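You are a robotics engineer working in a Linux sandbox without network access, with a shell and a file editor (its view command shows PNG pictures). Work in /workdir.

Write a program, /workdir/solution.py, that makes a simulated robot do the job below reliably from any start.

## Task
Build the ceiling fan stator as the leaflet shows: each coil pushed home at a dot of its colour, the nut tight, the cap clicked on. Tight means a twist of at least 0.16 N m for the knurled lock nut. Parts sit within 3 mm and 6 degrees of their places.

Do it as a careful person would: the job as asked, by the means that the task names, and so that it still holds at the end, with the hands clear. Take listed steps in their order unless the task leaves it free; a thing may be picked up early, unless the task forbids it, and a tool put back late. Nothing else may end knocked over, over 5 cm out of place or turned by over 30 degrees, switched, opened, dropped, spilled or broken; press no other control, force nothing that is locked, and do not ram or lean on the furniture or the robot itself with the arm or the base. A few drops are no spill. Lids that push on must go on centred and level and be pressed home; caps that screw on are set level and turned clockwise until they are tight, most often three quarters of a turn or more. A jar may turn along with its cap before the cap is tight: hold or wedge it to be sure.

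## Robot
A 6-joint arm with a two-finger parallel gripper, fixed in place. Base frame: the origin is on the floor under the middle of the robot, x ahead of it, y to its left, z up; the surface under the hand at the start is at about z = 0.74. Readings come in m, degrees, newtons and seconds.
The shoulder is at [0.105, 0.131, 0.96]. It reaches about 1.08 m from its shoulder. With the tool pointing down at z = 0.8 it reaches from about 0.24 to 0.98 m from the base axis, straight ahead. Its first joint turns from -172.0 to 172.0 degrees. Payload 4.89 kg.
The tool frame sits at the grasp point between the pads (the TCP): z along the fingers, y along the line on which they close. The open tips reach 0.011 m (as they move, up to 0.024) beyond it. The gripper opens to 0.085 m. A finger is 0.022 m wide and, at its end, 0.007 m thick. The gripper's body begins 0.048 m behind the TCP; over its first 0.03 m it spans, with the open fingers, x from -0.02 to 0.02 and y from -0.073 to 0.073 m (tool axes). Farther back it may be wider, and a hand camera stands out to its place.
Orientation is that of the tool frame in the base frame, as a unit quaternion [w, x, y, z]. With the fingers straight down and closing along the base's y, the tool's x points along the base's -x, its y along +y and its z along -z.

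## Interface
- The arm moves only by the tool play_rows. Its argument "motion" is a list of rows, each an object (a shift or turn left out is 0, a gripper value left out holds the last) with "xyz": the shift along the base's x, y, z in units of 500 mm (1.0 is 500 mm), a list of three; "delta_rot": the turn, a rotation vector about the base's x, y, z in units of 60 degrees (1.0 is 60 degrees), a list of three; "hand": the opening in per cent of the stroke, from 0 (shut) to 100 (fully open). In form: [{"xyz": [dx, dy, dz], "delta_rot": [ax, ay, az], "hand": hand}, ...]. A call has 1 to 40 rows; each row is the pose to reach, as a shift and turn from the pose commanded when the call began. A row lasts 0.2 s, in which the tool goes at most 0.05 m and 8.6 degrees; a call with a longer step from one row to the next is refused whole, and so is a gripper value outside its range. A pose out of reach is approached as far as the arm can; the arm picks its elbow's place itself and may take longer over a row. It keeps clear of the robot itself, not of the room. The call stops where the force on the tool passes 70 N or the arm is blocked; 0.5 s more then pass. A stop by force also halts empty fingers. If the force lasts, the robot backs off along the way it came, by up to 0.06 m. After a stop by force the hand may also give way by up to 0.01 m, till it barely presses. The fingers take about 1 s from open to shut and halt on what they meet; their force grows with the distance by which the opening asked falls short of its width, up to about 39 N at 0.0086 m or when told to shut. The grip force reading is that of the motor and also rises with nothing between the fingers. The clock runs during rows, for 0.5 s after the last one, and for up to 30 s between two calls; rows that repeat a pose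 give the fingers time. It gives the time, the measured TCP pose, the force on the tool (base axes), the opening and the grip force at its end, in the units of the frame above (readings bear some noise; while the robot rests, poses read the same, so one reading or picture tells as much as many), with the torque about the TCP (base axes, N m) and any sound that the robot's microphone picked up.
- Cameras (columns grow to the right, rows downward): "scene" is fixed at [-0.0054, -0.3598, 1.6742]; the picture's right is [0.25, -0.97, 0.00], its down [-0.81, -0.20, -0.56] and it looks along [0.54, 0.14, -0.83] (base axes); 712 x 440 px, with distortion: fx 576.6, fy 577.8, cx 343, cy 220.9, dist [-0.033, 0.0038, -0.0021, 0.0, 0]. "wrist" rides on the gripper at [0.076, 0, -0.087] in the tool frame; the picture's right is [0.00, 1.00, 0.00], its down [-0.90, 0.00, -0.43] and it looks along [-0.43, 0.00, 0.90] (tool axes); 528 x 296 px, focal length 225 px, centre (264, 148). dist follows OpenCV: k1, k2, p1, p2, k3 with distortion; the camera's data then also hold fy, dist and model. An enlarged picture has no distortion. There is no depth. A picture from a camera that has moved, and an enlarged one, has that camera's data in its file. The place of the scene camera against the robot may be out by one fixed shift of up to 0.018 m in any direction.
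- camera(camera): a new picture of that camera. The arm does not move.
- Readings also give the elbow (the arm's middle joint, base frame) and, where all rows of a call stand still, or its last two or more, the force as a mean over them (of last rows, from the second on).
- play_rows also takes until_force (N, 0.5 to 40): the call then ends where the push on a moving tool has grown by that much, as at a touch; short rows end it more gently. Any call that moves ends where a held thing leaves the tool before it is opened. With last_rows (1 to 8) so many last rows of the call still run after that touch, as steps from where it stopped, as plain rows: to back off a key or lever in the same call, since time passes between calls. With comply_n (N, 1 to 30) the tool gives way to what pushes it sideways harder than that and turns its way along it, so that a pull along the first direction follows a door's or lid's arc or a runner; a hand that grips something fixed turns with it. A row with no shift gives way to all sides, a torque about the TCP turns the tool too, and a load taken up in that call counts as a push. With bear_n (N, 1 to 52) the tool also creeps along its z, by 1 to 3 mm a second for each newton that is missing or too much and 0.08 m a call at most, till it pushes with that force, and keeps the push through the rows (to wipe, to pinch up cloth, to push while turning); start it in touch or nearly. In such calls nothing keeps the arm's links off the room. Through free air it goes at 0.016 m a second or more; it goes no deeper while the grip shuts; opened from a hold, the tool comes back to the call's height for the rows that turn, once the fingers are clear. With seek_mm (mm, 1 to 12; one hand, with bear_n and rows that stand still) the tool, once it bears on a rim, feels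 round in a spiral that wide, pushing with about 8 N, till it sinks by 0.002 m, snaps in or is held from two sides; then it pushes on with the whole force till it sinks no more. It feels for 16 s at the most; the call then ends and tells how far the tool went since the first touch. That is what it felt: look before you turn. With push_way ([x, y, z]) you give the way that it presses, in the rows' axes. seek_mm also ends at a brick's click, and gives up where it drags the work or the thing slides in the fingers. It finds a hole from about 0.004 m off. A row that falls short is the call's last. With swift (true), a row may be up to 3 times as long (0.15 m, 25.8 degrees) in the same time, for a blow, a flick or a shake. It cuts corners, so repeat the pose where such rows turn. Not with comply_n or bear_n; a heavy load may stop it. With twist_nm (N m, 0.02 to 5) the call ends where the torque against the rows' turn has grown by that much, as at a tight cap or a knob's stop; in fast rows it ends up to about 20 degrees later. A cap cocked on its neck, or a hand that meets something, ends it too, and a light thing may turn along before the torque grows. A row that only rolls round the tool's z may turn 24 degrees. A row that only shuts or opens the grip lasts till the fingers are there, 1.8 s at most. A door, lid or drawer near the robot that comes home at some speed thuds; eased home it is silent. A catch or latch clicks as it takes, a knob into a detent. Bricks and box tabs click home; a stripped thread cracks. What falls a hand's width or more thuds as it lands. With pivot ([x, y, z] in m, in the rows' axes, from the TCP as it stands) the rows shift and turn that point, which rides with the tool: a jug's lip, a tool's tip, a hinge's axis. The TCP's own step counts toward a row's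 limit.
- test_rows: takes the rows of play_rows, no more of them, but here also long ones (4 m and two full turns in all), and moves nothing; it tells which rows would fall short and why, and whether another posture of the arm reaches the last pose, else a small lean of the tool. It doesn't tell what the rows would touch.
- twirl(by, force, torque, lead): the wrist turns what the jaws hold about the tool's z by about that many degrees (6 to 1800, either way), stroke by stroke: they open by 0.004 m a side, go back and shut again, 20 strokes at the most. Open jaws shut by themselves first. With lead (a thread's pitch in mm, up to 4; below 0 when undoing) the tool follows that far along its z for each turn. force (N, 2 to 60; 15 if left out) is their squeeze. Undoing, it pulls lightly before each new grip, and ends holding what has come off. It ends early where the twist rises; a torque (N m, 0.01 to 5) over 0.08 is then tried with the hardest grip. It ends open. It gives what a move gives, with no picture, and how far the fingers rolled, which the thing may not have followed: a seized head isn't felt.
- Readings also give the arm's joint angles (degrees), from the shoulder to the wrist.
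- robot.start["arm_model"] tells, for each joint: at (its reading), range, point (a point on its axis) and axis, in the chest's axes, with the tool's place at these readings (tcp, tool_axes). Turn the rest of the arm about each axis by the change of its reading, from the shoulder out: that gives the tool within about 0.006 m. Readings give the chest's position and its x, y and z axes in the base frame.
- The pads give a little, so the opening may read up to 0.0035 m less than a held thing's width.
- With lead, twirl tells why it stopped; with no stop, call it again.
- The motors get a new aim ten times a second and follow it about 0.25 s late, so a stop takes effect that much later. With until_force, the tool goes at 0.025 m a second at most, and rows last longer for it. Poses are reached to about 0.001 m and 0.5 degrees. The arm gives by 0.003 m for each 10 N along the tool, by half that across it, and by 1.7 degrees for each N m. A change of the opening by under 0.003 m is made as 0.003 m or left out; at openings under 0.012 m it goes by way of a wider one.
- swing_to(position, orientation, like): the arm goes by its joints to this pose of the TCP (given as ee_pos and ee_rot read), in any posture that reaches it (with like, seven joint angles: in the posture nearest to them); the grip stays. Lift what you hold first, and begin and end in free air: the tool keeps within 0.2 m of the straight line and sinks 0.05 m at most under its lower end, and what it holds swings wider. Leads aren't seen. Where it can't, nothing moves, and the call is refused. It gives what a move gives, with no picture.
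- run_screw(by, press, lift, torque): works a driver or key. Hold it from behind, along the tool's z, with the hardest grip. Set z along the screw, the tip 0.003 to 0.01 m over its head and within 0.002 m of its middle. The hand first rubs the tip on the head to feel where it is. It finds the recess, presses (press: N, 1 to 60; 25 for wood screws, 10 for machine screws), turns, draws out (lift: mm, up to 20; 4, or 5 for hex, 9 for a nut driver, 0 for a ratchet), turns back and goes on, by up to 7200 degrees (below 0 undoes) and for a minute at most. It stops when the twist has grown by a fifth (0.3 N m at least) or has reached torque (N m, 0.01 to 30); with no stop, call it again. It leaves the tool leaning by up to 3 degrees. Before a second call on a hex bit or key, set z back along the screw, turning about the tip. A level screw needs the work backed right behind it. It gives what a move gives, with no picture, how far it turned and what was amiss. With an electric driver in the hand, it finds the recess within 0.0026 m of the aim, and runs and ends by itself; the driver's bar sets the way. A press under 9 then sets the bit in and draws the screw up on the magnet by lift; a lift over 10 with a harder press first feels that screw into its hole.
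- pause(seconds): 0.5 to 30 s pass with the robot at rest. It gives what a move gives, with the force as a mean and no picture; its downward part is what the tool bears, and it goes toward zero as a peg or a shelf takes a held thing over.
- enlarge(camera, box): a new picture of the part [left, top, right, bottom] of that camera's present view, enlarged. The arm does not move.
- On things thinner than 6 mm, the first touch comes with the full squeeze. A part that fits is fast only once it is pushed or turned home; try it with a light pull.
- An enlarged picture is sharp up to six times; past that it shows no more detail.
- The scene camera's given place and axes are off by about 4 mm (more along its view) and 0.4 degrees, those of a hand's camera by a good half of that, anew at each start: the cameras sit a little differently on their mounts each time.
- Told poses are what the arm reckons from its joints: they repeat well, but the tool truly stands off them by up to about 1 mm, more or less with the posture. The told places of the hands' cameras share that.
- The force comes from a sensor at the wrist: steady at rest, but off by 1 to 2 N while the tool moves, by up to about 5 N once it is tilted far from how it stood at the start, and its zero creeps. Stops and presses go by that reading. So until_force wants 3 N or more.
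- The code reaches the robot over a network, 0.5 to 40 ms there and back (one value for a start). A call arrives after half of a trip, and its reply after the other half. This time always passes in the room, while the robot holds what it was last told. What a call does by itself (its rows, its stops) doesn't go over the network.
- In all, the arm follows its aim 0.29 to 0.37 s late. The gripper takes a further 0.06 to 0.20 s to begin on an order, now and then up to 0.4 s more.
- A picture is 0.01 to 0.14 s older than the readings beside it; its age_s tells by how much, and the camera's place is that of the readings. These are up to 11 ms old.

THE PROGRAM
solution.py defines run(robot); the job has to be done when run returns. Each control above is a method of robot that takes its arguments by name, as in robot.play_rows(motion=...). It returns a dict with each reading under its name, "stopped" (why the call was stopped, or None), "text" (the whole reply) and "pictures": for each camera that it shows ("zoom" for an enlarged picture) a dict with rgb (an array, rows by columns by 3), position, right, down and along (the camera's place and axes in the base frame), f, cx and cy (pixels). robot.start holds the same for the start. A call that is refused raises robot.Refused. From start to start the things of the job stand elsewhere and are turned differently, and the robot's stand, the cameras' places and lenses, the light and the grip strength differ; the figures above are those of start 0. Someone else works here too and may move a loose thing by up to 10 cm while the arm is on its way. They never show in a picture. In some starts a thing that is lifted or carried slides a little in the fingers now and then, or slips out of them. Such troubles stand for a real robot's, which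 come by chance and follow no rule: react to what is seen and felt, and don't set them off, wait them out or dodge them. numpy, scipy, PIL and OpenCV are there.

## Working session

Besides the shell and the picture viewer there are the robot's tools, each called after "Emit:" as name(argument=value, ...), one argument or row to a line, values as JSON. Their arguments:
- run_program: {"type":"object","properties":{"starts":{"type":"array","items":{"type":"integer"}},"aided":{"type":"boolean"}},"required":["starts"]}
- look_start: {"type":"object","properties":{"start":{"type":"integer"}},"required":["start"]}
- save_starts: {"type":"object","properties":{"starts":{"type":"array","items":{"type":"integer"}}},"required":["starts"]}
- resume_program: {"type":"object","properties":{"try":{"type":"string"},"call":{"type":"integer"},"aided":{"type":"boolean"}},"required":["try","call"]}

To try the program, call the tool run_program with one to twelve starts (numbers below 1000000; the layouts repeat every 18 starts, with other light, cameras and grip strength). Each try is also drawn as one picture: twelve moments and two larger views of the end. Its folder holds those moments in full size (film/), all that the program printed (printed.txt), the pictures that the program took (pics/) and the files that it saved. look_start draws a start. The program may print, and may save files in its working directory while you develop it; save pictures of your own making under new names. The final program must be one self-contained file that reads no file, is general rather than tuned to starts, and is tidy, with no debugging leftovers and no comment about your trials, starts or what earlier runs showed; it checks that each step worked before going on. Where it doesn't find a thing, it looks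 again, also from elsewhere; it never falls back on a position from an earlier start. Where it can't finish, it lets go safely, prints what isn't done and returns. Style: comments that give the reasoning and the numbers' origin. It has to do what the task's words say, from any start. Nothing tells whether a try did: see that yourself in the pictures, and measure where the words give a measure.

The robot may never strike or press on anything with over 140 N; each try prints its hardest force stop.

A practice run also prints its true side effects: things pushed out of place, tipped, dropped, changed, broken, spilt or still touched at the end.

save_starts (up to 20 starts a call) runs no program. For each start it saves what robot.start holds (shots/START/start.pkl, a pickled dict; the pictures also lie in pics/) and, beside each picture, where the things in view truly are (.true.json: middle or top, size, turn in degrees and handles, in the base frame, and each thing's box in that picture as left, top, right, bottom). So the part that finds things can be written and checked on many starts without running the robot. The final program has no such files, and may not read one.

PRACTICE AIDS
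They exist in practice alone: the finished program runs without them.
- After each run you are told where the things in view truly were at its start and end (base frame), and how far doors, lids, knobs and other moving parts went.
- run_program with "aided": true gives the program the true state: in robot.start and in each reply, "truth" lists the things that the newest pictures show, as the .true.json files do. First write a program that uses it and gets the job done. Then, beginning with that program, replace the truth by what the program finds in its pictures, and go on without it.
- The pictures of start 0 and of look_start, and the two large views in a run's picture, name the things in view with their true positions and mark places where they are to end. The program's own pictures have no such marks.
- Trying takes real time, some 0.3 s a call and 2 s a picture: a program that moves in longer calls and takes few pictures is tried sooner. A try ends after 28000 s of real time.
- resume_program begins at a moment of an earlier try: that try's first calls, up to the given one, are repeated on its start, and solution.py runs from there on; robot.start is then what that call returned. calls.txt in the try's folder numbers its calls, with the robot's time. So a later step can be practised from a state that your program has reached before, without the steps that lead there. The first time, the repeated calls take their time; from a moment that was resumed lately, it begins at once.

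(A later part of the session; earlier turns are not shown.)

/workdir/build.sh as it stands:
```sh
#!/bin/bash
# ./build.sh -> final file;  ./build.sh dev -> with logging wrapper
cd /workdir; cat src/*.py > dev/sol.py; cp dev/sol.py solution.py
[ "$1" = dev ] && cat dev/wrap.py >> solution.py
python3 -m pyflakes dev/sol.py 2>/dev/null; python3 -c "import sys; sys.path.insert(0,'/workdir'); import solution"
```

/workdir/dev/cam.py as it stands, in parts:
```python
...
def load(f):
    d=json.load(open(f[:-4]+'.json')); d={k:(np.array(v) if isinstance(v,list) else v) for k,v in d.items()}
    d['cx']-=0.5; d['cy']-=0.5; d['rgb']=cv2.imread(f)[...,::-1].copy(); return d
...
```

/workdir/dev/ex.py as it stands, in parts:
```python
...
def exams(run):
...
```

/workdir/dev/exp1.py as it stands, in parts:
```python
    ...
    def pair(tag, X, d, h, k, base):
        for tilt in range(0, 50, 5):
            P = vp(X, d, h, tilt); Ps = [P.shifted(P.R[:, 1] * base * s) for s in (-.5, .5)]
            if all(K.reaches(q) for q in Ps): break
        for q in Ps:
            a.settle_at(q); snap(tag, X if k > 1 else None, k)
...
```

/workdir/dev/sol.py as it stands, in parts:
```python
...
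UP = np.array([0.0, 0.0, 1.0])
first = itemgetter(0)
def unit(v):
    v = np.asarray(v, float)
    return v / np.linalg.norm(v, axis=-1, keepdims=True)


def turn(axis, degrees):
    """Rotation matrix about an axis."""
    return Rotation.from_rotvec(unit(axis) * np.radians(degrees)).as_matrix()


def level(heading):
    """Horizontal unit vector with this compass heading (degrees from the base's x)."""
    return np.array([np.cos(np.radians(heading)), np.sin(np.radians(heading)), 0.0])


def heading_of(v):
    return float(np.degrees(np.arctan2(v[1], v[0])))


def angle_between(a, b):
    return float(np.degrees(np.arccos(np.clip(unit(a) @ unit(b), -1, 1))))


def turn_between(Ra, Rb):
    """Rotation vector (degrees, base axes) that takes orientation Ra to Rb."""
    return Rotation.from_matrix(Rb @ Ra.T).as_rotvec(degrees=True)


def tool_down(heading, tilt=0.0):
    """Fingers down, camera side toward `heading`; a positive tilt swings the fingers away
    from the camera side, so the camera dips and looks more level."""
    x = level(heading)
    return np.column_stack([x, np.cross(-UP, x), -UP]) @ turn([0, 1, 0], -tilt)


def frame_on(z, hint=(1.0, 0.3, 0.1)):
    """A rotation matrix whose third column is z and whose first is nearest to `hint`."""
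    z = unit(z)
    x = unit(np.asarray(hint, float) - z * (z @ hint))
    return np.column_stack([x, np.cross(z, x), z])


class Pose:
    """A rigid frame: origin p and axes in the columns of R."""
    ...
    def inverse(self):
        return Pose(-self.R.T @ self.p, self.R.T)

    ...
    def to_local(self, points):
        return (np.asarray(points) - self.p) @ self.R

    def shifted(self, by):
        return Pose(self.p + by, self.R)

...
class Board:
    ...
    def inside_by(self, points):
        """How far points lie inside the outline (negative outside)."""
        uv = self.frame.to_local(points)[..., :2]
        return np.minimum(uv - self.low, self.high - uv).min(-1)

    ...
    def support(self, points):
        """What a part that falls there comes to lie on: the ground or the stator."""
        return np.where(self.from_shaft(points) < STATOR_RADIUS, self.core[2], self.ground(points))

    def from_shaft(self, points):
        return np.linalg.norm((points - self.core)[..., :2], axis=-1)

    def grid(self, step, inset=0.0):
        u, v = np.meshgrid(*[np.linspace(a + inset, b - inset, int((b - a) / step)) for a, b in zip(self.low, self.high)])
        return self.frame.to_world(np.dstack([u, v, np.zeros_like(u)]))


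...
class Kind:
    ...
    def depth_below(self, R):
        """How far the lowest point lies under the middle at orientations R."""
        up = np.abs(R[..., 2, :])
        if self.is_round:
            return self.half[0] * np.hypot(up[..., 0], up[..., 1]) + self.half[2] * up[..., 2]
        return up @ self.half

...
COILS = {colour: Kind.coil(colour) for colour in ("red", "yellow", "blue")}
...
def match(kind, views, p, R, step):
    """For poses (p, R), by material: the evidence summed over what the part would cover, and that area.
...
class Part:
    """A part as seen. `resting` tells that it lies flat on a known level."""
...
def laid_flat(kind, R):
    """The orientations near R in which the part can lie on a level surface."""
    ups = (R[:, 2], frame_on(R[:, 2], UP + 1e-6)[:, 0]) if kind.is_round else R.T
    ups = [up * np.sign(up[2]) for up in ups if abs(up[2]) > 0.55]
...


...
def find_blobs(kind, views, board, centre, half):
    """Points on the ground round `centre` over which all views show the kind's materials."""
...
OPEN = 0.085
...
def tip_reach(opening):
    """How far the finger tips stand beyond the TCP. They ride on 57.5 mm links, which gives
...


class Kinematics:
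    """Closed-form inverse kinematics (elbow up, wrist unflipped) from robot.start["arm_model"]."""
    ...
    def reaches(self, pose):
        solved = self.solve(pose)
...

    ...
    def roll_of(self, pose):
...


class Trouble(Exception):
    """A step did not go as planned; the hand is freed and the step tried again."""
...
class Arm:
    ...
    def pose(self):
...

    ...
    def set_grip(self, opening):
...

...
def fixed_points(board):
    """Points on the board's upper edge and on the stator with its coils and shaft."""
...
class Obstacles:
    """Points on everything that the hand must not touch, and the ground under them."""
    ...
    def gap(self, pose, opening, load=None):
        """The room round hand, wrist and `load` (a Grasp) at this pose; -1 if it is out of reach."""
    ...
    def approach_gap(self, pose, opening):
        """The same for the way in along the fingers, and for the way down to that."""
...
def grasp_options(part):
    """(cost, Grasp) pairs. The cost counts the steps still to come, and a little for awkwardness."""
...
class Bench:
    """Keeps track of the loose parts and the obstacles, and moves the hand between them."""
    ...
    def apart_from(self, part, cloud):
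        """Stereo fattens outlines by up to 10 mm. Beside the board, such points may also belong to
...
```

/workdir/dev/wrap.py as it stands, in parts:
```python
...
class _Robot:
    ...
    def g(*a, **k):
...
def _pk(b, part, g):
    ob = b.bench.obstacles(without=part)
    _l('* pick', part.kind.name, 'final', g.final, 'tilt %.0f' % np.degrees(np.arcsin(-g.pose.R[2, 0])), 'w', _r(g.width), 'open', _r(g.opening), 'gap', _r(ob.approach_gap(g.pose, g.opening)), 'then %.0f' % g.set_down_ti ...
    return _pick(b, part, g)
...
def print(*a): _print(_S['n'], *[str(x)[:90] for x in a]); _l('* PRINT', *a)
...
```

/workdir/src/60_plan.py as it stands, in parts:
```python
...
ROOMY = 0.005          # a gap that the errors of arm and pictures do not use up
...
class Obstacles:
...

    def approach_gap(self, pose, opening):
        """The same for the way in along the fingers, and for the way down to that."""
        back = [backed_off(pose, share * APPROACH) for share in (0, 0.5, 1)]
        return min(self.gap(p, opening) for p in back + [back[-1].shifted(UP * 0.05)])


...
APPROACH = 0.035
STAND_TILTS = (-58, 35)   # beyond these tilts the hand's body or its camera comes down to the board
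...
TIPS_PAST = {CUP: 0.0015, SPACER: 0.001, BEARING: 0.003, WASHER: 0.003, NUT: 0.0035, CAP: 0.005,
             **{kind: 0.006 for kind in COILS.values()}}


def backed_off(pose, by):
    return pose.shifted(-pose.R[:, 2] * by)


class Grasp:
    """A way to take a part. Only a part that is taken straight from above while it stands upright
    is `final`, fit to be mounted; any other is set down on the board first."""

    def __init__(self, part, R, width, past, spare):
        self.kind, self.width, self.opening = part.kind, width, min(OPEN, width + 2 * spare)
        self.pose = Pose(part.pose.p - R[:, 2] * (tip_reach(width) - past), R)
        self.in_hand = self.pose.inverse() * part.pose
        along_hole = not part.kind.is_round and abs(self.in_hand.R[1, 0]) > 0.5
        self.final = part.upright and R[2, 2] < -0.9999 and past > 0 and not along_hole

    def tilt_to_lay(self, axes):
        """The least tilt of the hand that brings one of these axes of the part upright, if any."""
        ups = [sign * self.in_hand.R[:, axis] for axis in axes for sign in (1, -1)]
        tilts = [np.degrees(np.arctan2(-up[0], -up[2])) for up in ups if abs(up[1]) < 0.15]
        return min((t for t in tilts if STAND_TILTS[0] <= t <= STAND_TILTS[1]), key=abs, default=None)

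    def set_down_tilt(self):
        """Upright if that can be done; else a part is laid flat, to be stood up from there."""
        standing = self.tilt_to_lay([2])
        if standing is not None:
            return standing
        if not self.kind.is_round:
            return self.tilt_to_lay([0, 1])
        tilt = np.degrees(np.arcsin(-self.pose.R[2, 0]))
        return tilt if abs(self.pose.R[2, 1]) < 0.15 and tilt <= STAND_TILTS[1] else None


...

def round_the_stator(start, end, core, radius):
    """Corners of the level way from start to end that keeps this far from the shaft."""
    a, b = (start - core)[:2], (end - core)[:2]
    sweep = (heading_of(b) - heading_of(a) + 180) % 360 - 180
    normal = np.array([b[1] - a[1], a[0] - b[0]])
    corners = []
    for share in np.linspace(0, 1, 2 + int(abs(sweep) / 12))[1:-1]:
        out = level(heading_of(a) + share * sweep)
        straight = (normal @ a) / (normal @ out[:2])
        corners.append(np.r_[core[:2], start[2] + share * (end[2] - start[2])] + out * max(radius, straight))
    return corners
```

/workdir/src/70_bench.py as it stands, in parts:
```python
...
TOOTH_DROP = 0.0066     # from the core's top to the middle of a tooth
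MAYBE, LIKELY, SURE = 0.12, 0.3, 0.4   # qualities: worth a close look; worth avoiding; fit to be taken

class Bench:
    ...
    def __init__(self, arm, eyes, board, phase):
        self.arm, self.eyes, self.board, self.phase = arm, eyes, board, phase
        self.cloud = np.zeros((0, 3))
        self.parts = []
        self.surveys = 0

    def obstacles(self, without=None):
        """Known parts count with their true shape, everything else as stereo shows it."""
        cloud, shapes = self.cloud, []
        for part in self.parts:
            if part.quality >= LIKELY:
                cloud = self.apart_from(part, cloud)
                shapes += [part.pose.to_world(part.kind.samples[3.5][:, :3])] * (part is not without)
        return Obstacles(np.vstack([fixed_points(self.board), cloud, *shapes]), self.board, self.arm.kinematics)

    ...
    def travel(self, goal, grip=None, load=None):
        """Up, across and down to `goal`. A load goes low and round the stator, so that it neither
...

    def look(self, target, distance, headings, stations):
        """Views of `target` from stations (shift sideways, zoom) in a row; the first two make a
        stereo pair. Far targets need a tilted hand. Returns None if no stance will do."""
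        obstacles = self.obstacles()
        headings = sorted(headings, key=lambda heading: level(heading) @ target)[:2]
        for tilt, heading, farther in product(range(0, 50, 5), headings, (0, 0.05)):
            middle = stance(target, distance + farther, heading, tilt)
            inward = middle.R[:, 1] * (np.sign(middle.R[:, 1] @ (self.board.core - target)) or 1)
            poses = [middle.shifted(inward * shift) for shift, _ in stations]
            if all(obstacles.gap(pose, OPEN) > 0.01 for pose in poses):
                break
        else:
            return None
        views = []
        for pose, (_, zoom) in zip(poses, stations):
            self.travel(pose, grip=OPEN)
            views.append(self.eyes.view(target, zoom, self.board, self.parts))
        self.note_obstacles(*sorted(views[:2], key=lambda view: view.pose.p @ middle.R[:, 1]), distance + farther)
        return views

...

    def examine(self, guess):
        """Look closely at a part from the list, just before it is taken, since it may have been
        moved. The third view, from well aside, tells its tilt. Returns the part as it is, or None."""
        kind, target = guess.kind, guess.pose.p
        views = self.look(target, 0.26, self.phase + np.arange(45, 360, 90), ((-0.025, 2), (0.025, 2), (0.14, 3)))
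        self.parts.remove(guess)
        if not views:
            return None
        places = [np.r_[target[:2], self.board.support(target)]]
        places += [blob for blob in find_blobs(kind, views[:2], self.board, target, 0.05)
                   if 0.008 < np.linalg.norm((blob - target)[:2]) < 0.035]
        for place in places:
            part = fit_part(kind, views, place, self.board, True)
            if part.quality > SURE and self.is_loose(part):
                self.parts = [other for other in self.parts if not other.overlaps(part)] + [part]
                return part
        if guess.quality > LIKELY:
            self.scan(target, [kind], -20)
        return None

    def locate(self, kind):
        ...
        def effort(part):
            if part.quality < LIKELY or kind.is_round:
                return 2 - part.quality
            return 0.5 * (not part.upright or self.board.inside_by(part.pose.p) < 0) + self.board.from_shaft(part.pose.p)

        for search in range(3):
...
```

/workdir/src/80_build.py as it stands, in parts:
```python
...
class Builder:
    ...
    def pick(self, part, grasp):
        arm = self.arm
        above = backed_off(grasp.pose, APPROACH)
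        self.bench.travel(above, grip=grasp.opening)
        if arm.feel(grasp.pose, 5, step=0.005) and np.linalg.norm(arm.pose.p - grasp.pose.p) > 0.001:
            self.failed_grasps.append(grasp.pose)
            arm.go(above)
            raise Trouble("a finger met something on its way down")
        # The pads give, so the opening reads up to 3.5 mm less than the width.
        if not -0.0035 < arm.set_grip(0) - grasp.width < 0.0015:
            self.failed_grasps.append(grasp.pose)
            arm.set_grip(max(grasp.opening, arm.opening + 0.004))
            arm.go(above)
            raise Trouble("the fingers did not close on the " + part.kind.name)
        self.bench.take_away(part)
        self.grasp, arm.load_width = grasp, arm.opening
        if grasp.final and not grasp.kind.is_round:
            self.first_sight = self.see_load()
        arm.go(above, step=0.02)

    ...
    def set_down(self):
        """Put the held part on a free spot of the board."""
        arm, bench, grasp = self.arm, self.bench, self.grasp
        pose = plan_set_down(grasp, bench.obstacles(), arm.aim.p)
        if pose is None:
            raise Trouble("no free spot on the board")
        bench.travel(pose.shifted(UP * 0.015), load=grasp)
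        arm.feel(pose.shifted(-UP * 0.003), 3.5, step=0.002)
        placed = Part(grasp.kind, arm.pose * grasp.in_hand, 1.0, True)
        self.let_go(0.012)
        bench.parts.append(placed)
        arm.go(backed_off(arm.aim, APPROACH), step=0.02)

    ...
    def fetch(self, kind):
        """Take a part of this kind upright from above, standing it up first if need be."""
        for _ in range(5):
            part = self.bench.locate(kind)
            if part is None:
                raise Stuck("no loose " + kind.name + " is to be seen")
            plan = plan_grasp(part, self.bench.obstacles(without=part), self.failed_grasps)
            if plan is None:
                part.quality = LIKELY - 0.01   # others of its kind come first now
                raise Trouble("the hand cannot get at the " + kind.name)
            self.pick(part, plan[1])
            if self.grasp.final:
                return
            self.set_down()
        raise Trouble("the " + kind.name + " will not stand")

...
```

View /workdir/pics/a.png

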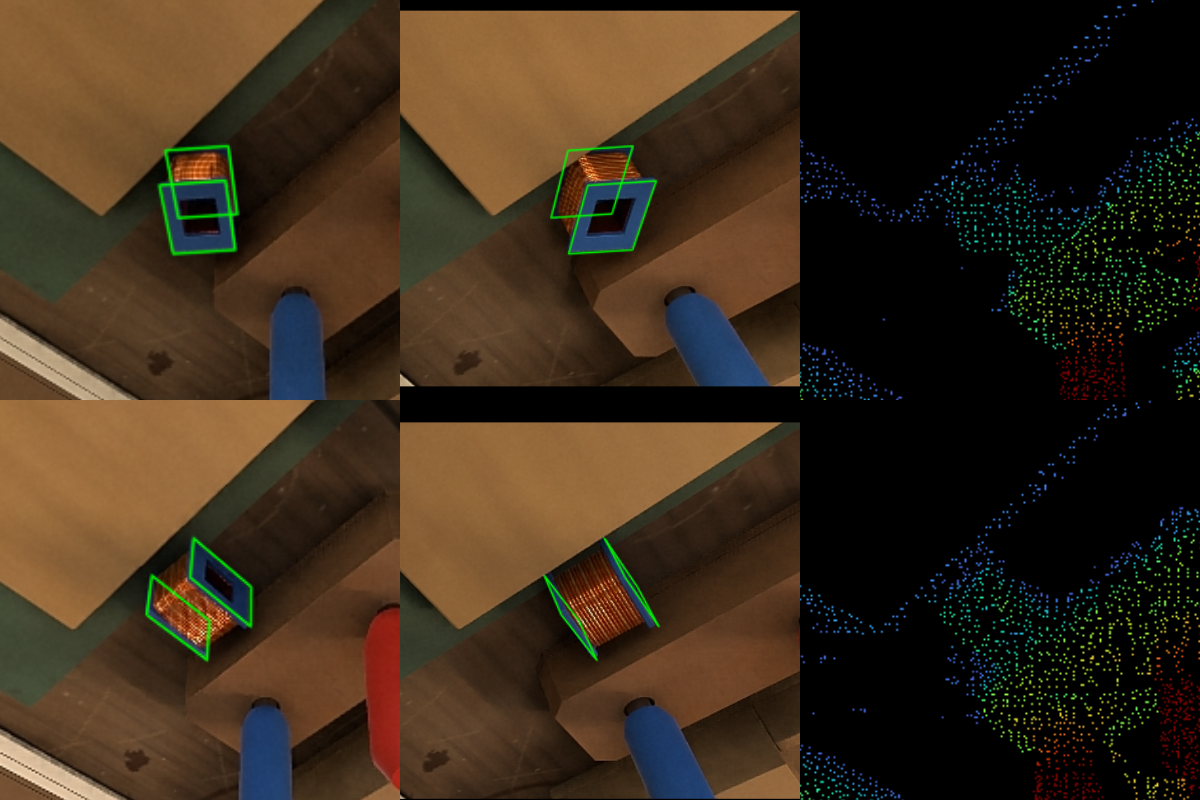

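```bash
cd /workdir && cat > /tmp/a.py <<'E'
import sys; sys.path.insert(0,'/workdir/dev')
from ex import *
st=pickle.load(open('/workdir/shots/11/start.pkl','rb')); K=Kinematics(st); print(K.base,K.upper_arm,K.forearm,K.side,K.wrist,K.hand)
for run in ['017_start11']:
    e=exams(run)[-1]; k=e['kind']; part=Part(k,Pose(*e['res'][:2]),1,True); b=Bench(None,None,e['board'],45)
    c=b.apart_from(part,e['cloud'].astype(float)); ob=Obstacles(np.vstack([fixed_points(b.board),c]),b.board,K)
    L=[(round(1000*ob.approach_gap(g.pose,g.opening),1),round(1000*ob.gap(g.pose,g.opening),1),round(cost,1),round(np.degrees(np.arcsin(-g.pose.R[2,0]))),round(heading_of(g.pose.R[:,0])),round(K.roll_of(g.pose)),g.width,g.opening) for cost,g in grasp_options(part)]
    for l in sorted(L,reverse=True)[:8]: print(l)
    for hd in range(0,360,45): print(hd,[t for t in range(-60,61,5) if K.reaches(Pose(part.pose.p-tool_down(hd,t)[:,2]*.02,tool_down(hd,t)))])
    uvw=b.board.frame.to_local(c); q=b.board.frame.to_local(part.pose.p); print(q,b.board.high)
    near=uvw[np.abs(uvw[:,1]-q[1])<.04]
    for u in np.arange(.30,.44,.005):
        z=near[(near[:,0]>=u)&(near[:,0]<u+.005),2]
        if len(z): print(round(u,3),len(z),np.percentile(z,[10,50,90,100]).round(3))
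E
python3 /tmp/a.py; cat /tmp/exam.time
```

```text
[0.06 0.   0.96] 0.4249891330147225 0.3919811445320853 0.13401216000000002 0.09996443999999999 0.24208772
(-18.0, -18.0, np.float64(12.9), -56, -46, -158, np.float64(0.028), np.float64(0.04))
(-18.3, -18.3, np.float64(14.4), -56, -46, -158, np.float64(0.028), np.float64(0.034))
(-19.6, -19.6, np.float64(12.9), -56, -46, -158, np.float64(0.028), np.float64(0.034))
(-19.6, -19.6, np.float64(11.4), -56, -46, -158, np.float64(0.028), np.float64(0.04))
(-20.1, -20.1, np.float64(11.2), -51, -46, -156, np.float64(0.028), np.float64(0.034))
(-20.1, -20.1, np.float64(9.7), -51, -46, -156, np.float64(0.028), np.float64(0.04))
(-21.8, -21.8, np.float64(14.2), -51, -46, -155, np.float64(0.028), np.float64(0.034))
(-21.8, -21.8, np.float64(12.7), -51, -46, -155, np.float64(0.028), np.float64(0.04))
0 [-55, -50, -45, -40, -35, -30, -25]
45 []
90 []
135 [35, 40, 45, 50, 55, 60]
180 [25, 30, 35, 40, 45, 50, 55, 60]
225 []
270 []
315 [-60, -55, -50, -45, -40, -35]
[ 0.33275942 -0.08446869 -0.001     ] [0.31  0.118]
0.305 2 [0.001 0.002 0.002 0.002]
0.31 25 [-0.002 -0.001 -0.     0.001]
0.315 2 [-0.004 -0.003 -0.003 -0.003]
0.325 2 [0.016 0.016 0.017 0.017]
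0.33 1 [0.001 0.001 0.001 0.001]
0.335 4 [-0.005 -0.003 -0.002 -0.002]
0.34 9 [-0.003 -0.002  0.008  0.009]
0.345 40 [-0.003  0.008  0.016  0.017]
0.35 131 [-0.004  0.014  0.019  0.022]
0.355 66 [0.017 0.02  0.024 0.026]
0.36 66 [0.017 0.022 0.078 0.095]
0.365 214 [0.021 0.064 0.094 0.106]
0.37 252 [0.021 0.065 0.097 0.109]
0.375 165 [0.023 0.065 0.088 0.11 ]
0.38 42 [0.023 0.06  0.082 0.091]
0.385 12 [0.017 0.019 0.067 0.07 ]
0.39 13 [0.015 0.016 0.017 0.017]
0.395 26 [0.016 0.017 0.024 0.03 ]
0.4 1 [0.025 0.025 0.025 0.025]
0.405 1 [0.02 0.02 0.02 0.02]
0.41 5 [0.022 0.023 0.025 0.025]
0.415 3 [0.026 0.026 0.027 0.027]
0.42 15 [0.022 0.027 0.03  0.032]
0.425 32 [0.023 0.026 0.029 0.031]
0.43 18 [0.028 0.029 0.031 0.032]
0.435 17 [0.027 0.029 0.031 0.032]
0.44 14 [0.028 0.029 0.031 0.031]
```

```bash
cd /workdir && n=$(grep -n 'does not go onto' runs/017_start0/log.txt | cut -d: -f1); sed -n "$((n-66)),$((n-34))p" runs/017_start0/log.txt | cut -c1-190; echo ...; sed -n "$n,\$p" runs/017_start0/log.txt | grep '^\* ' | head -14 | cut -c1-220
```

```text
#526 enlarge
#527 853.0 play_ 4  [0.7017, -0.0859, 0.9342] [-0.1, 0.0, 0.5] 0.03 0.0848 0.0 
#528 enlarge
#529 854.8 play_ 5  [0.7016, -0.2013, 0.9335] [-0.2, -0.1, 0.5] 0.03 0.0848 0.1 
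#530 enlarge
* examine blue coil [0.684, -0.061, 0.767] tilt 0 yaw 55 q 1.00 rest 1 -> blue coil [0.683, -0.062, 0.766] tilt 0 yaw 55 q 0.51 rest 1 [('blue coil', [-1.1, -0.9, 0.2], 55.0, 180)] 1.2s
* pick blue coil final True tilt -0 w 22.0 open 34.0 gap 11.9 then 0 roll -73
#531 858.2 play_ 9  [0.6834, -0.0616, 0.9258] [-0.2, -0.5, 0.4] 0.04 0.0337 0.0 
#532 860.0 play_ 6  [0.6837, -0.0618, 0.8194] [-0.2, -0.1, 0.8] 0.02 0.0337 0.1 
#533 862.0 play_ 7 {'until_force': 5} [0.6835, -0.0615, 0.7846] [0.1, -0.2, 0.7] 0.04 0.0337 0.0 
#534 863.3 play_ 1  [0.6835, -0.0615, 0.7846] [-0.2, -0.3, 0.4] 0.03 0.0221 39.1 
#535 enlarge
* load blue coil 1.2 [([-0.7, -0.1, 0.4], 180)]
#536 864.8 play_ 4  [0.6836, -0.0615, 0.8194] [-0.4, -0.2, 0.3] 0.03 0.0221 38.9 
#537 866.1 play_ 3  [0.6836, -0.0616, 0.8278] [0.0, 0.0, 0.0] 0.01 0.0221 38.8 
#538 870.7 play_ 20  [0.6918, -0.2212, 0.8278] [-0.4, 0.0, -0.3] 0.03 0.0221 39.1 
#539 873.4 play_ 10  [0.6958, -0.2835, 0.8281] [-0.3, -0.1, -0.3] 0.01 0.0221 38.4 
#540 874.6 play_ 3  [0.6958, -0.2836, 0.8281] [-0.5, -0.2, -0.1] 0.01 0.0221 38.7 
#541 enlarge
* load blue coil 15.0 [([0.1, 0.4, 18.9], 170)]
#542 876.1 play_ 4  [0.6797, -0.2876, 0.8411] [-0.1, -0.3, 0.1] 0.0 0.0221 39.4 
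#543 878.0 play_ 8 {'until_force': 9} [0.6788, -0.2883, 0.8418] [0.3, -0.2, -0.2] 0.01 0.0221 38.8 ['stopped in row 7: the force on the tool changed by as much as was asked; the commanded po
#544 879.2 play_ 3  [0.679, -0.2883, 0.8417] [0.7, 0.1, 0.1] 0.0 0.0221 38.6 
#545 880.4 play_ 3  [0.6792, -0.288, 0.8405] [1.2, 0.3, 0.5] 0.03 0.0221 39.2 
#546 enlarge
* load blue coil 3.0 [([-0.0, -0.0, 5.5], 170)]
#547 881.7 play_ 3  [0.679, -0.2882, 0.8419] [0.0, -0.2, -0.2] 0.03 0.0221 38.6 
#548 883.5 play_ 8 {'until_force': 9} [0.6786, -0.2883, 0.842] [0.9, -0.4, 0.1] 0.02 0.0221 38.8 ['stopped in row 6: the force on the tool changed by as much as was asked; the commanded pose
#549 884.7 play_ 3  [0.6785, -0.2884, 0.8431] [-0.3, -0.1, 0.0] 0.02 0.0221 38.4 
#550 885.9 play_ 3  [0.6794, -0.2881, 0.8419] [-0.1, -0.3, -0.2] 0.06 0.0221 38.3 
#551 887.2 play_ 3  [0.6795, -0.2879, 0.8397] [0.2, -0.4, 0.1] 0.03 0.0221 38.7 
#552 889.0 play_ 8 {'until_force': 9} [0.6786, -0.288, 0.8396] [0.3, -0.2, 0.3] 0.03 0.0221 39.1 ['stopped in row 6: the force on the tool changed by as much as was asked; the commanded pose
#553 890.2 play_ 3  [0.6788, -0.2879, 0.8394] [0.4, 0.0, 0.0] 0.02 0.0221 38.3 
...
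* PRINT Trying again: the coil does not go onto its tooth
* set_down [0.717, -0.253, 0.798] 0.0s
* stator [593.0, -311.4, 815.9] 45.1 [-0.28, -0.45, -3.2, -5.05, 0.24, -0.46]
* examine blue coil [0.717, -0.253, 0.773] tilt 0 yaw -20 q 1.00 rest 1 -> blue coil [0.715, -0.253, 0.766] tilt 0 yaw 161 q 0.61 rest 1 [('blue coil', [-1.2, 0.1, 0.2], -20.0, 180)] 1.3s
* pick blue coil final False tilt 10 w 22.0 open 34.0 gap 9.6 then 10 roll 81
* set_down [0.744, -0.223, 0.784] 0.0s
* examine blue coil [0.747, -0.224, 0.766] tilt 0 yaw -107 q 1.00 rest 1 -> blue coil [0.746, -0.224, 0.766] tilt 0 yaw 73 q 0.66 rest 1 [('blue coil', [-0.7, -0.2, 0.2], 74.0, 180)] 1.3s
* pick blue coil final True tilt -0 w 22.0 open 34.0 gap 7.3 then -0 roll 78
* load blue coil 0.6 [([0.6, -0.0, -0.2], 180)]
* load blue coil 17.8 [([1.1, 0.4, 17.8], 178)]
* MOUNTED 11 [0.0, 0.0]
* examine joint cup [0.421, -0.57, 0.758] tilt 0 yaw -138 q 0.62 rest 1 -> joint cup [0.421, -0.571, 0.758] tilt 0 yaw -80 q 0.56 rest 1 [('joint cup', [-0.5, -0.6, 0.7], 126.0, 0)] 1.3s
* pick joint cup final True tilt -0 w 56.0 open 68.0 gap 7.8 then 0 roll 21
* let go joint cup [0.9, -0.7, 0.8]
```

```bash
cd /workdir && python3 - <<'E'
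import re,glob
for f in sorted(glob.glob('runs/01[67]_*/log.txt')):
    out=[]; prev=None
    for l in open(f):
        if l.startswith('* pick'): prev=None
        m=re.match(r'\* load \w+ coil (\S+) \[\(\[(\S+), (\S+), (\S+)\], (\d+)',l)
        if m:
            s,x,y,z,t=map(float,m.groups())
            if prev and (abs(z)>1.5 or abs(s-prev[0])>1.5 or abs(x)>1.5 or t%180>2): out.append('%.1f/%.1f(x%.1f t%d)'%(s-prev[0],z,x,t))
            prev=prev or (s,z)
    print(f[5:-8],out)
E
n=$(grep -n 'load blue coil 17.8' runs/017_start0/log.txt | cut -d: -f1); sed -n "$((n-10)),$((n+12))p" runs/017_start0/log.txt | cut -c1-150; cat /tmp/exam.time
```

```text
016_start1 []
016_start4 ['2.4/2.9(x-1.8 t1)', '-0.4/0.4(x1.6 t0)']
016_start7 []
016_start8 []
016_start9 []
017_start0 ['13.8/18.9(x0.1 t170)', '1.8/5.5(x-0.0 t170)', '17.2/17.8(x1.1 t178)']
017_start10 []
017_start11 ['2.2/2.1(x-0.8 t0)']
017_start12 []
017_start13 []
017_start15 []
017_start16 []
017_start3 []
017_start5 ['0.2/1.2(x-1.7 t0)', '-0.4/0.6(x-1.9 t0)']
017_start6 []
017_start7 []
017_start9 []
#629 1004.0 play_ 6  [0.7469, -0.2249, 0.8196] [-0.3, -0.5, 0.6] 0.03 0.0343 0.1 
#630 1006.0 play_ 7 {'until_force': 5} [0.7469, -0.2246, 0.7838] [-0.1, -0.3, 0.7] 0.05 0.0343 0.0 
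#631 1007.3 play_ 1  [0.7469, -0.2246, 0.784] [0.0, -0.3, 0.8] 0.05 0.0221 38.8 
#632 enlarge
* load blue coil 0.6 [([0.6, -0.0, -0.2], 180)]
#633 1008.8 play_ 4  [0.7465, -0.2246, 0.8189] [0.1, 0.4, -0.5] 0.02 0.0221 38.7 
#634 1011.0 play_ 7  [0.7462, -0.2243, 0.9408] [0.2, -0.5, -0.2] 0.02 0.0221 38.5 
#635 1013.6 play_ 10  [0.6942, -0.2839, 0.9402] [-0.3, 0.5, 0.0] 0.01 0.0221 39.3 
#636 1015.5 play_ 6  [0.6947, -0.2848, 0.827] [-0.6, 0.1, 0.1] 0.03 0.0221 38.7 
#637 enlarge
* load blue coil 17.8 [([1.1, 0.4, 17.8], 178)]
#638 1017.0 play_ 4  [0.6786, -0.2889, 0.8443] [0.1, -0.2, 0.0] 0.01 0.0221 39.1 
#639 1019.2 play_ 8 {'until_force': 9} [0.6717, -0.29, 0.8446] [-0.2, 2.0, -0.2] 0.0 0.0221 39.0 
#640 1020.8 play_ 5 {'until_force': 9} [0.6624, -0.2928, 0.8444] [0.3, 2.8, 0.4] -0.02 0.0221 38.8 
#641 1021.9 play_ 1  [0.6627, -0.2937, 0.8442] [0.0, 0.1, 0.6] 0.0 0.0257 0.1 
#642 1023.3 play_ 4  [0.6625, -0.2933, 0.8705] [-0.5, 0.0, 0.0] 0.02 0.0257 0.0 
#643 1025.1 play_ 6  [0.69, -0.2859, 0.827] [0.2, -0.1, 0.4] 0.02 0.0155 0.1 
#644 1027.8 play_ 12 {'until_force': 4} [0.6715, -0.2909, 0.8277] [0.3, 0.3, 0.4] 0.01 0.0155 0.0 ['stopped in row 11: the force on the tool changed b
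#645 1029.6 play_ 6  [0.6891, -0.2852, 0.8524] [-0.4, -0.2, 0.6] 0.01 0.0155 0.2 
#646 1030.9 play_ 3  [0.69, -0.2857, 0.8535] [-0.8, 0.1, 0.1] 0.02 0.0155 0.0 
* MOUNTED 11 [0.0, 0.0]
#647 1033.1 play_ 8  [0.6637, -0.2402, 0.8272] [0.1, 0.1, 0.6] 0.05 0.0155 0.0 
#648 1035.8 play_ 12 {'until_force': 4} [0.6505, -0.2541, 0.8274] [0.4, 1.0, -0.1] 0.02 0.0155 0.0 ['stopped in row 11: the force on the tool changed 
```

```bash
cd /workdir && wait; sleep 60; cat /tmp/exam.time /tmp/exam.out; cat > dev/s_exam.py <<'E'
import pickle,numpy as np
O=pickle.load(open('/tmp/exam.pkl','rb')); K={}
for run,n,name,p,R,q,rest,t,r,old in O:
    if t and r>.08:
        d=(p-t['centre'])*1000; yaw=np.degrees(np.arctan2(R[1,0],R[0,0]))
        dy=(yaw-t['yaw']+90)%180-90 if 'coil' in name and t['tilt']%180==0 else 0
        K.setdefault(name,[]).append((q,np.hypot(*d[:2]),abs(d[2]),abs(dy)))
        if np.hypot(*d[:2])>2.2 or abs(d[2])>1.2 or abs(dy)>3 or q<.42 or (t['tilt']%90==0)!=rest: print('ODD',run,n,name,d.round(1),round(dy,1),round(q,2),rest,t['tilt'])
    else: print('  other',run,n,name,p.round(3),'r %.3f'%r,round(q,2),old and round(old,2))
for k,v in K.items(): v=np.array(v); print(k,len(v),'q',np.percentile(v[:,0],[0,10,50]).round(2),'err',np.median(v[:,1:],0).round(1),v[:,1:].max(0).round(1))
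E
python3 dev/s_exam.py
```

```text
real	1m48.143s
user	3m3.297s
sys	0m14.667s
  other 017_start0 809 nut [ 0.385 -0.371  0.758] r 0.217 0.4 0.55
  other 017_start0 842 cap [ 0.313 -0.449  0.761] r 0.313 0.39 0.5
  other 017_start10 200 red coil [ 0.692 -0.189  0.81 ] r 0.058 -0.06 None
  other 017_start10 206 red coil [ 0.624 -0.281  0.806] r 0.059 0.48 None
  other 017_start10 224 red coil [ 0.709 -0.197  0.806] r 0.061 0.45 None
  other 017_start10 254 red coil [ 0.625 -0.281  0.807] r 0.057 0.35 None
  other 017_start10 260 red coil [ 0.623 -0.281  0.807] r 0.059 0.47 None
  other 017_start10 278 red coil [ 0.711 -0.196  0.804] r 0.063 0.18 None
  other 017_start13 628 nut [ 0.42  -0.335  0.758] r 0.217 0.44 0.58
  other 017_start13 660 cap [ 0.367 -0.388  0.761] r 0.285 0.61 0.74
  other 017_start3 584 nut [ 0.581 -0.315  0.758] r 0.154 0.46 0.6
  other 017_start3 617 cap [ 0.505 -0.425  0.761] r 0.257 0.64 0.75
ODD 017_start6 447 blue coil [-0.5 -0.6  0.4] 0.8 0.38 True 180
  other 017_start9 178 yellow coil [ 0.89  -0.197  0.795] r 0.229 -1.8 None
  other 017_start9 620 nut [ 0.456 -0.301  0.758] r 0.217 0.41 0.53
  other 017_start9 653 cap [ 0.38  -0.358  0.761] r 0.308 0.57 0.66
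red coil 66 q [0.52 0.61 0.66] err [0.8 0.2 0.3] [1.7 0.4 1.6]
yellow coil 51 q [0.5  0.62 0.71] err [0.8 0.2 0.2] [1.5 0.4 1.1]
blue coil 63 q [0.38 0.55 0.62] err [0.8 0.2 0.3] [1.7 0.4 1.4]
joint cup 6 q [0.56 0.62 0.83] err [0.6 0.4 0. ] [0.8 0.7 0. ]
spacer 6 q [0.49 0.49 0.58] err [0.8 0.2 0. ] [1.4 0.4 0. ]
bearing 4 q [0.82 0.85 0.92] err [0.6 0.4 0. ] [0.9 0.7 0. ]
washer 4 q [0.84 0.85 0.87] err [0.8 0.2 0. ] [1.  0.4 0. ]
```

```bash
cd /workdir && python3 - <<'E'
def sub(p,old,new):
    s=open(p).read(); assert s.count(old)==1,(p,old,s.count(old)); open(p,'w').write(s.replace(old,new))
p='src/60_plan.py'; s=open(p).read()
a=s.index('class Grasp:'); b=s.index('def round_the_stator')
s=s[:a]+'''class Pinch:
    """What pads that close along y do to a part: they meet it at the width `extent` and turn it by
    `skew` degrees till it is square to them, at `pose` and with `width`."""

    def __init__(self, part, y):
        kind = part.kind
        R = frame_on(part.pose.R[:, 2], y + 1e-6) if kind.is_round else part.pose.R
        nearest = np.abs(y @ R).argmax()
        axis = R[:, nearest] * np.sign(y @ R[:, nearest])
        self.part, self.y, self.skew = part, y, angle_between(y, axis)
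        self.width, self.extent = 2 * kind.half[nearest], 2 * kind.depth_below(frame_on(y).T @ R)
        self.pose = Pose(part.pose.p, Rotation.align_vectors([y], [axis])[0].as_matrix() @ R)


class Grasp:
    """A way to take a part. Only a part that is taken squarely from above while it stands upright
    is `final`, fit to be mounted; any other is set down on the board first."""

    def __init__(self, pinch, R, past, spare):
        self.pinch, self.kind, self.width = pinch, pinch.part.kind, pinch.width
        self.opening = min(OPEN, pinch.extent + 2 * spare)
        self.pose = Pose(pinch.pose.p - R[:, 2] * (tip_reach(self.width) - past), R)
        self.in_hand = self.pose.inverse() * pinch.pose
        along_hole = not self.kind.is_round and abs(self.in_hand.R[1, 0]) > 0.5
        self.final = pinch.part.upright and pinch.skew < 1 and R[2, 2] < -0.9999 and past > 0 and not along_hole

    def fits(self, opening):
        """Whether fingers that halt at this opening have the part. The pads give by up to 3.5 mm,
        and a coil taken over its corners may turn either way, to 22 or 28 mm."""
        return self.width - 0.0035 - 0.006 * (self.pinch.skew > 30) < opening < self.pinch.extent + 0.0015

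    def tilt_to_lay(self, axes):
        """The least tilt of the hand that brings one of these axes of the part upright, if any."""
        ups = [sign * self.in_hand.R[:, axis] for axis in axes for sign in (1, -1)]
        tilts = [np.degrees(np.arctan2(-up[0], -up[2])) for up in ups if abs(up[1]) < 0.15]
        return min((t for t in tilts if STAND_TILTS[0] <= t <= STAND_TILTS[1]), key=abs, default=None)

    def set_down_tilt(self):
        """Upright if that can be done; else the part is laid as it lay, to be stood up from there."""
        tilt = self.tilt_to_lay([2])
        if tilt is None and not self.kind.is_round:
            tilt = self.tilt_to_lay([0, 1])
        return np.clip(np.degrees(np.arcsin(-self.pose.R[2, 0])), *STAND_TILTS) if tilt is None else tilt


def square_ways(part):
    """The ways in which the pads can close flat on a part."""
    R = part.pose.R
    if part.kind.is_round:
        return [frame_on(R[:, 2], UP + (1e-6, 0, 0)) @ level(heading) for heading in range(0, 360, 15)]
    return [*R.T, *-R.T]


def grasp_options(part, ways_to_close):
    """(cost, Grasp) pairs. The cost counts 4 for each step still to come, and a little for awkwardness."""
    depths = range(3 if TIPS_PAST[part.kind] >= 0.005 else 1)
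    for pinch in (Pinch(part, y) for y in ways_to_close if abs(y[2]) < 0.7):
        y, down = pinch.y, frame_on(pinch.y, -UP)[:, 0]
        for tilt in (0, 10, -10, 20, -20, 28, -30, 33, -38, -45, -51, -56):
            z = turn(y, -tilt) @ down
            R = np.column_stack([np.cross(y, z), y, z])
            # A shallow grip and a narrow opening are for tight spots, such as beside the board's edge.
            for shallow, tight in product(depths, (0, 1)):
                grasp = Grasp(pinch, R, TIPS_PAST[part.kind] - 0.004 * shallow, 0.003 if tight else 0.006)
                steps = 0 if grasp.final else 1 if grasp.tilt_to_lay([2]) is not None else 2
                awkward = abs(tilt) / 30 + 3 * abs(y[2]) + 1.5 * (shallow + tight) + pinch.skew / 10
                yield 4 * steps + awkward + ASKEW_COST * (pinch.skew > 1), grasp


def plan_grasp(part, obstacles, failed=(), askew=True):
    """The (cost, Grasp) that is cheapest once lack of room is counted in; None if there is none.
    Grasps like those at the poses `failed` are shunned."""
    best = None
    for ways_to_close in [square_ways(part)] + [ASKEW_WAYS] * askew:
        for cost, grasp in sorted(grasp_options(part, ways_to_close), key=first):
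            if best and cost >= best[0]:
                break
            gap = obstacles.approach_gap(grasp.pose, grasp.opening, -0.008)
            if gap < -0.008:
                continue
            cost += 0.5 * (1000 * max(0.0, ROOMY - gap)) ** 2 + abs(obstacles.kinematics.roll_of(grasp.pose)) / 200
            cost += 10 * sum(np.linalg.norm(pose.p - grasp.pose.p) < 0.02
                             and abs(pose.R[:, 1] @ grasp.pose.R[:, 1]) > 0.95
                             and angle_between(pose.R[:, 2], grasp.pose.R[:, 2]) < 15 for pose in failed)
            if best is None or cost < best[0]:
                best = (cost, grasp)
        if best and best[0] < ASKEW_COST + 8:
            break
    return best


def plan_set_down(grasp, obstacles, near):
    """The tool pose that sets the held part on a free spot of the board from which the next grasp
    is easy, or None."""
    board, tilt = obstacles.board, grasp.set_down_tilt()
    spots = board.grid(0.015, inset=0.015 + grasp.kind.half[0]).reshape(-1, 3)
    on_board = obstacles.points[obstacles.points[:, 2] > board.top + 0.003]
    room = cKDTree(on_board[:, :2]).query(spots[:, :2], k=[3])[0][:, 0] - grasp.kind.half[0]
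    merit = np.minimum(room, 0.05) - 0.04 * np.linalg.norm((spots - near)[:, :2], axis=1)
    enough = 1.0 if grasp.tilt_to_lay([2]) is not None else 6.5   # cost of the plain next grasp
    best, tried = None, 0
    for spot in spots[np.argsort(-merit)[:180:3]]:
        for swing in (0, 30, -30, 60, -60, 90, -90, 120, -120, 150, -150):
            R = tool_down(heading_of(-spot) + swing, tilt)
            lying = Pose(spot + UP * grasp.kind.depth_below(R @ grasp.in_hand.R), R @ grasp.in_hand.R)
            pose = Pose(lying.p - R @ grasp.in_hand.p, R)
            # The hand comes down by feel, so a finger may touch the board a little before the part.
            if obstacles.approach_gap(pose.shifted(UP * 0.005), grasp.width + 0.012, ROOMY) < ROOMY:
                continue
            flat = min(laid_flat(grasp.kind, lying.R), key=lambda F: np.linalg.norm(turn_between(F, lying.R)))
            then = plan_grasp(Part(grasp.kind, Pose(lying.p, flat), 1.0, True), obstacles, askew=False)
            if then and (best is None or then[0] < best[0]):
                best = (then[0], pose)
            tried += 1
            if best and (best[0] < enough or tried >= 30):
                return best[1]
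    return best and best[1]


'''+s[b:]
open(p,'w').write(s)
sub(p,'''    def approach_gap(self, pose, opening):
        """The same for the way in along the fingers, and for the way down to that."""
        back = [backed_off(pose, share * APPROACH) for share in (0, 0.5, 1)]
        return min(self.gap(p, opening) for p in back + [back[-1].shifted(UP * 0.05)])
''','''    def approach_gap(self, pose, opening, least):
        """The same for the way in along the fingers, and for the way down to that. The search ends
        at the first gap under `least`."""
        back, gap = [backed_off(pose, share * APPROACH) for share in (0, 0.5, 1)], np.inf
        for station in back + [back[-1].shifted(UP * 0.05)]:
            gap = min(gap, self.gap(station, opening))
            if gap < least:
                break
        return gap
''')
sub(p,'''             **{kind: 0.006 for kind in COILS.values()}}
''','''             **{kind: 0.006 for kind in COILS.values()}}
# Where no square grasp has room or is in reach, the pads may close askew and turn the part as they do.
ASKEW_WAYS = [unit(level(heading) + UP * rise) for heading in range(0, 360, 15) for rise in (0, -0.3, 0.3)]
ASKEW_COST = 5
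''')
p='src/70_bench.py'
sub(p,'''MAYBE, LIKELY, SURE = 0.12, 0.3, 0.4   # qualities: worth a close look; worth avoiding; fit to be taken''',
'''MAYBE, SURE = 0.12, 0.3   # qualities of a fit: worth a close look; taken for a true part''')
sub(p,'''        self.surveys = 0
''','''        self.surveys = 0
        self.misses = []   # places where a part was not found or could not be taken
''')
sub(p,'part.quality >= LIKELY','part.quality >= SURE')
sub(p,'''    def look(self, target, distance, headings, stations):
        """Views of `target` from stations (shift sideways, zoom) in a row; the first two make a
        stereo pair. Far targets need a tilted hand. Returns None if no stance will do."""
        obstacles = self.obstacles()
        headings = sorted(headings, key=lambda heading: level(heading) @ target)[:2]
''','''    def look(self, target, distance, headings, stations):
        """Views of `target` from stations (shift sideways, zoom) in a row; the first two make a
        stereo pair. Far targets need a tilted hand. Returns None if no stance will do."""
        obstacles = self.obstacles()
        headings = sorted(headings, key=lambda heading: level(heading) @ target)[:2]
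''')
sub(p,'''        views = self.look(target, 0.26, self.phase + np.arange(45, 360, 90), ((-0.025, 2), (0.025, 2), (0.14, 3)))
        self.parts.remove(guess)
''','''        swing = (45, 20, 70)[self.misses_at(guess) % 3]   # after a miss it looks from elsewhere
        views = self.look(target, 0.26, self.phase + np.arange(swing, 360, 90), ((-0.025, 2), (0.025, 2), (0.14, 3)))
        self.parts.remove(guess)
''')
sub(p,'''        if not views:
            return None
        places = [np.r_[target[:2], self.board.support(target)]]
        places += [blob for blob in find_blobs(kind, views[:2], self.board, target, 0.05)
                   if 0.008 < np.linalg.norm((blob - target)[:2]) < 0.035]
        for place in places:
''','''        places = []
        if views:
            places = [np.r_[target[:2], self.board.support(target)]]
            places += [blob for blob in find_blobs(kind, views[:2], self.board, target, 0.05)
                       if 0.008 < np.linalg.norm((blob - target)[:2]) < 0.035]
        for place in places:
''')
sub(p,'''        if guess.quality > LIKELY:
            self.scan''','''        self.misses.append(target)
        if guess.quality > SURE:
            self.scan''')
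sub(p,'''            if part.quality < LIKELY or kind.is_round:
                return 2 - part.quality
            return 0.5 * (not part.upright or self.board.inside_by(part.pose.p) < 0) + self.board.from_shaft(part.pose.p)
''','''            awkward = not part.upright or self.board.inside_by(part.pose.p) < 0
            ease = 0.5 * awkward + self.board.from_shaft(part.pose.p)
            return 0.4 * self.misses_at(part) + (2 - part.quality if part.quality < SURE or kind.is_round else ease)
''')
sub(p,'''    def examine(self, guess):''','''    def misses_at(self, part):
        return sum(np.linalg.norm(place - part.pose.p) < 0.015 for place in self.misses)

    def examine(self, guess):''')
p='src/80_build.py'
sub(p,'''        # The pads give, so the opening reads up to 3.5 mm less than the width.
        if not -0.0035 < arm.set_grip(0) - grasp.width < 0.0015:
''','''        if not grasp.fits(arm.set_grip(0)):
''')
sub(p,'''        self.grasp, arm.load_width = grasp, arm.opening
''','''        self.grasp, arm.load_width, grasp.width = grasp, min(arm.opening, 0.02), max(grasp.width, arm.opening)
''')
sub(p,'''        """Put the held part on a free spot of the board."""''','''        """Put the held part on a free spot of the board, or else back where it lay."""''')
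sub(p,'''            raise Trouble("no free spot on the board")
        bench.travel(pose.shifted(UP * 0.015), load=grasp)
''','''            pose = grasp.pose
            self.failed_grasps.append(pose)
        bench.travel(pose.shifted(UP * 0.02), load=grasp)
''')
sub(p,'''                part.quality = LIKELY - 0.01   # others of its kind come first now
''','''                self.bench.misses.append(part.pose.p)
''')
sub('dev/wrap.py',"ob.approach_gap(g.pose, g.opening)),","ob.approach_gap(g.pose, g.opening, -1)), 'skew %.0f lean %.0f' % (g.pinch.skew, np.degrees(np.arcsin(g.pose.R[2, 1]))),")
E
./build.sh dev; cat > /tmp/a.py <<'E'
import sys,time; sys.path.insert(0,'/workdir/dev')
from ex import *
st=pickle.load(open('/workdir/shots/11/start.pkl','rb')); K=Kinematics(st)
for run in ['017_start11','017_start5','017_start16']:
    e=exams(run)[-1]; k=e['kind']; part=Part(k,Pose(*e['res'][:2]),1,True); b=Bench(None,None,e['board'],45)
    c=b.apart_from(part,e['cloud'].astype(float)); ob=Obstacles(np.vstack([fixed_points(b.board),c]),b.board,K); failed=[]
    for i in range(3):
        t=time.time(); cost,g=plan_grasp(part,ob,failed); failed.append(g.pose); t=time.time()-t; t2=time.time()
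        sd=plan_set_down(g,ob,g.pose.p)
        print(run,'cost %.1f gap %.1f tilt %.0f lean %.0f hd %.0f skew %.0f w %.0f open %.0f then %.0f'%(cost,1000*ob.approach_gap(g.pose,g.opening,-1),np.degrees(np.arcsin(-g.pose.R[2,0])),np.degrees(np.arcsin(g.pose.R[2,1])),heading_of(g.pose.R[:,0]),g.pinch.skew,g.width*1000,g.opening*1000,g.set_down_tilt()),g.in_hand.p.round(4),sd and sd.p.round(3),'%.1fs %.1fs'%(t,time.time()-t2))
E
python3 /tmp/a.py
```

```text
017_start11 cost 20.7 gap 3.5 tilt 19 lean -17 hd -129 skew 17 w 22 open 40 then 20 [-0.     -0.      0.0262] [ 1.004 -0.185  0.788] 1.7s 0.0s
017_start11 cost 30.7 gap 3.5 tilt 19 lean -17 hd -129 skew 17 w 22 open 40 then 20 [-0.     -0.      0.0262] [ 1.004 -0.185  0.788] 2.4s 0.0s
017_start11 cost 38.8 gap -1.1 tilt 28 lean 0 hd -165 skew 29 w 22 open 39 then 28 [0.     0.     0.0222] [ 1.003 -0.185  0.783] 2.3s 0.0s
017_start5 cost 20.5 gap 1.5 tilt 33 lean 0 hd -135 skew 40 w 22 open 47 then -57 [0.     0.     0.0182] [ 0.912 -0.25   0.776] 3.1s 0.1s
017_start5 cost 20.9 gap 4.6 tilt 19 lean -17 hd -144 skew 30 w 22 open 49 then 24 [0.     0.     0.0262] [ 0.95  -0.276  0.787] 3.4s 0.0s
017_start5 cost 26.1 gap 1.7 tilt -36 lean 17 hd 28 skew 20 w 22 open 44 then -40 [0.     0.     0.0262] [ 0.948 -0.29   0.783] 4.6s 0.0s
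017_start16 cost 6.3 gap 3.8 tilt 33 lean -0 hd 44 skew 0 w 23 open 35 then -57 [-0.      0.      0.0232] [ 0.565 -0.406  0.774] 0.0s 0.1s
017_start16 cost 8.7 gap 5.2 tilt 10 lean -0 hd 44 skew 0 w 23 open 35 then 10 [0.     0.     0.0232] [ 0.543 -0.402  0.786] 0.1s 0.0s
017_start16 cost 12.9 gap 2.5 tilt 19 lean 15 hd 39 skew 0 w 23 open 35 then 19 [0.     0.     0.0232] [ 0.54  -0.4    0.785] 0.4s 0.0s
```

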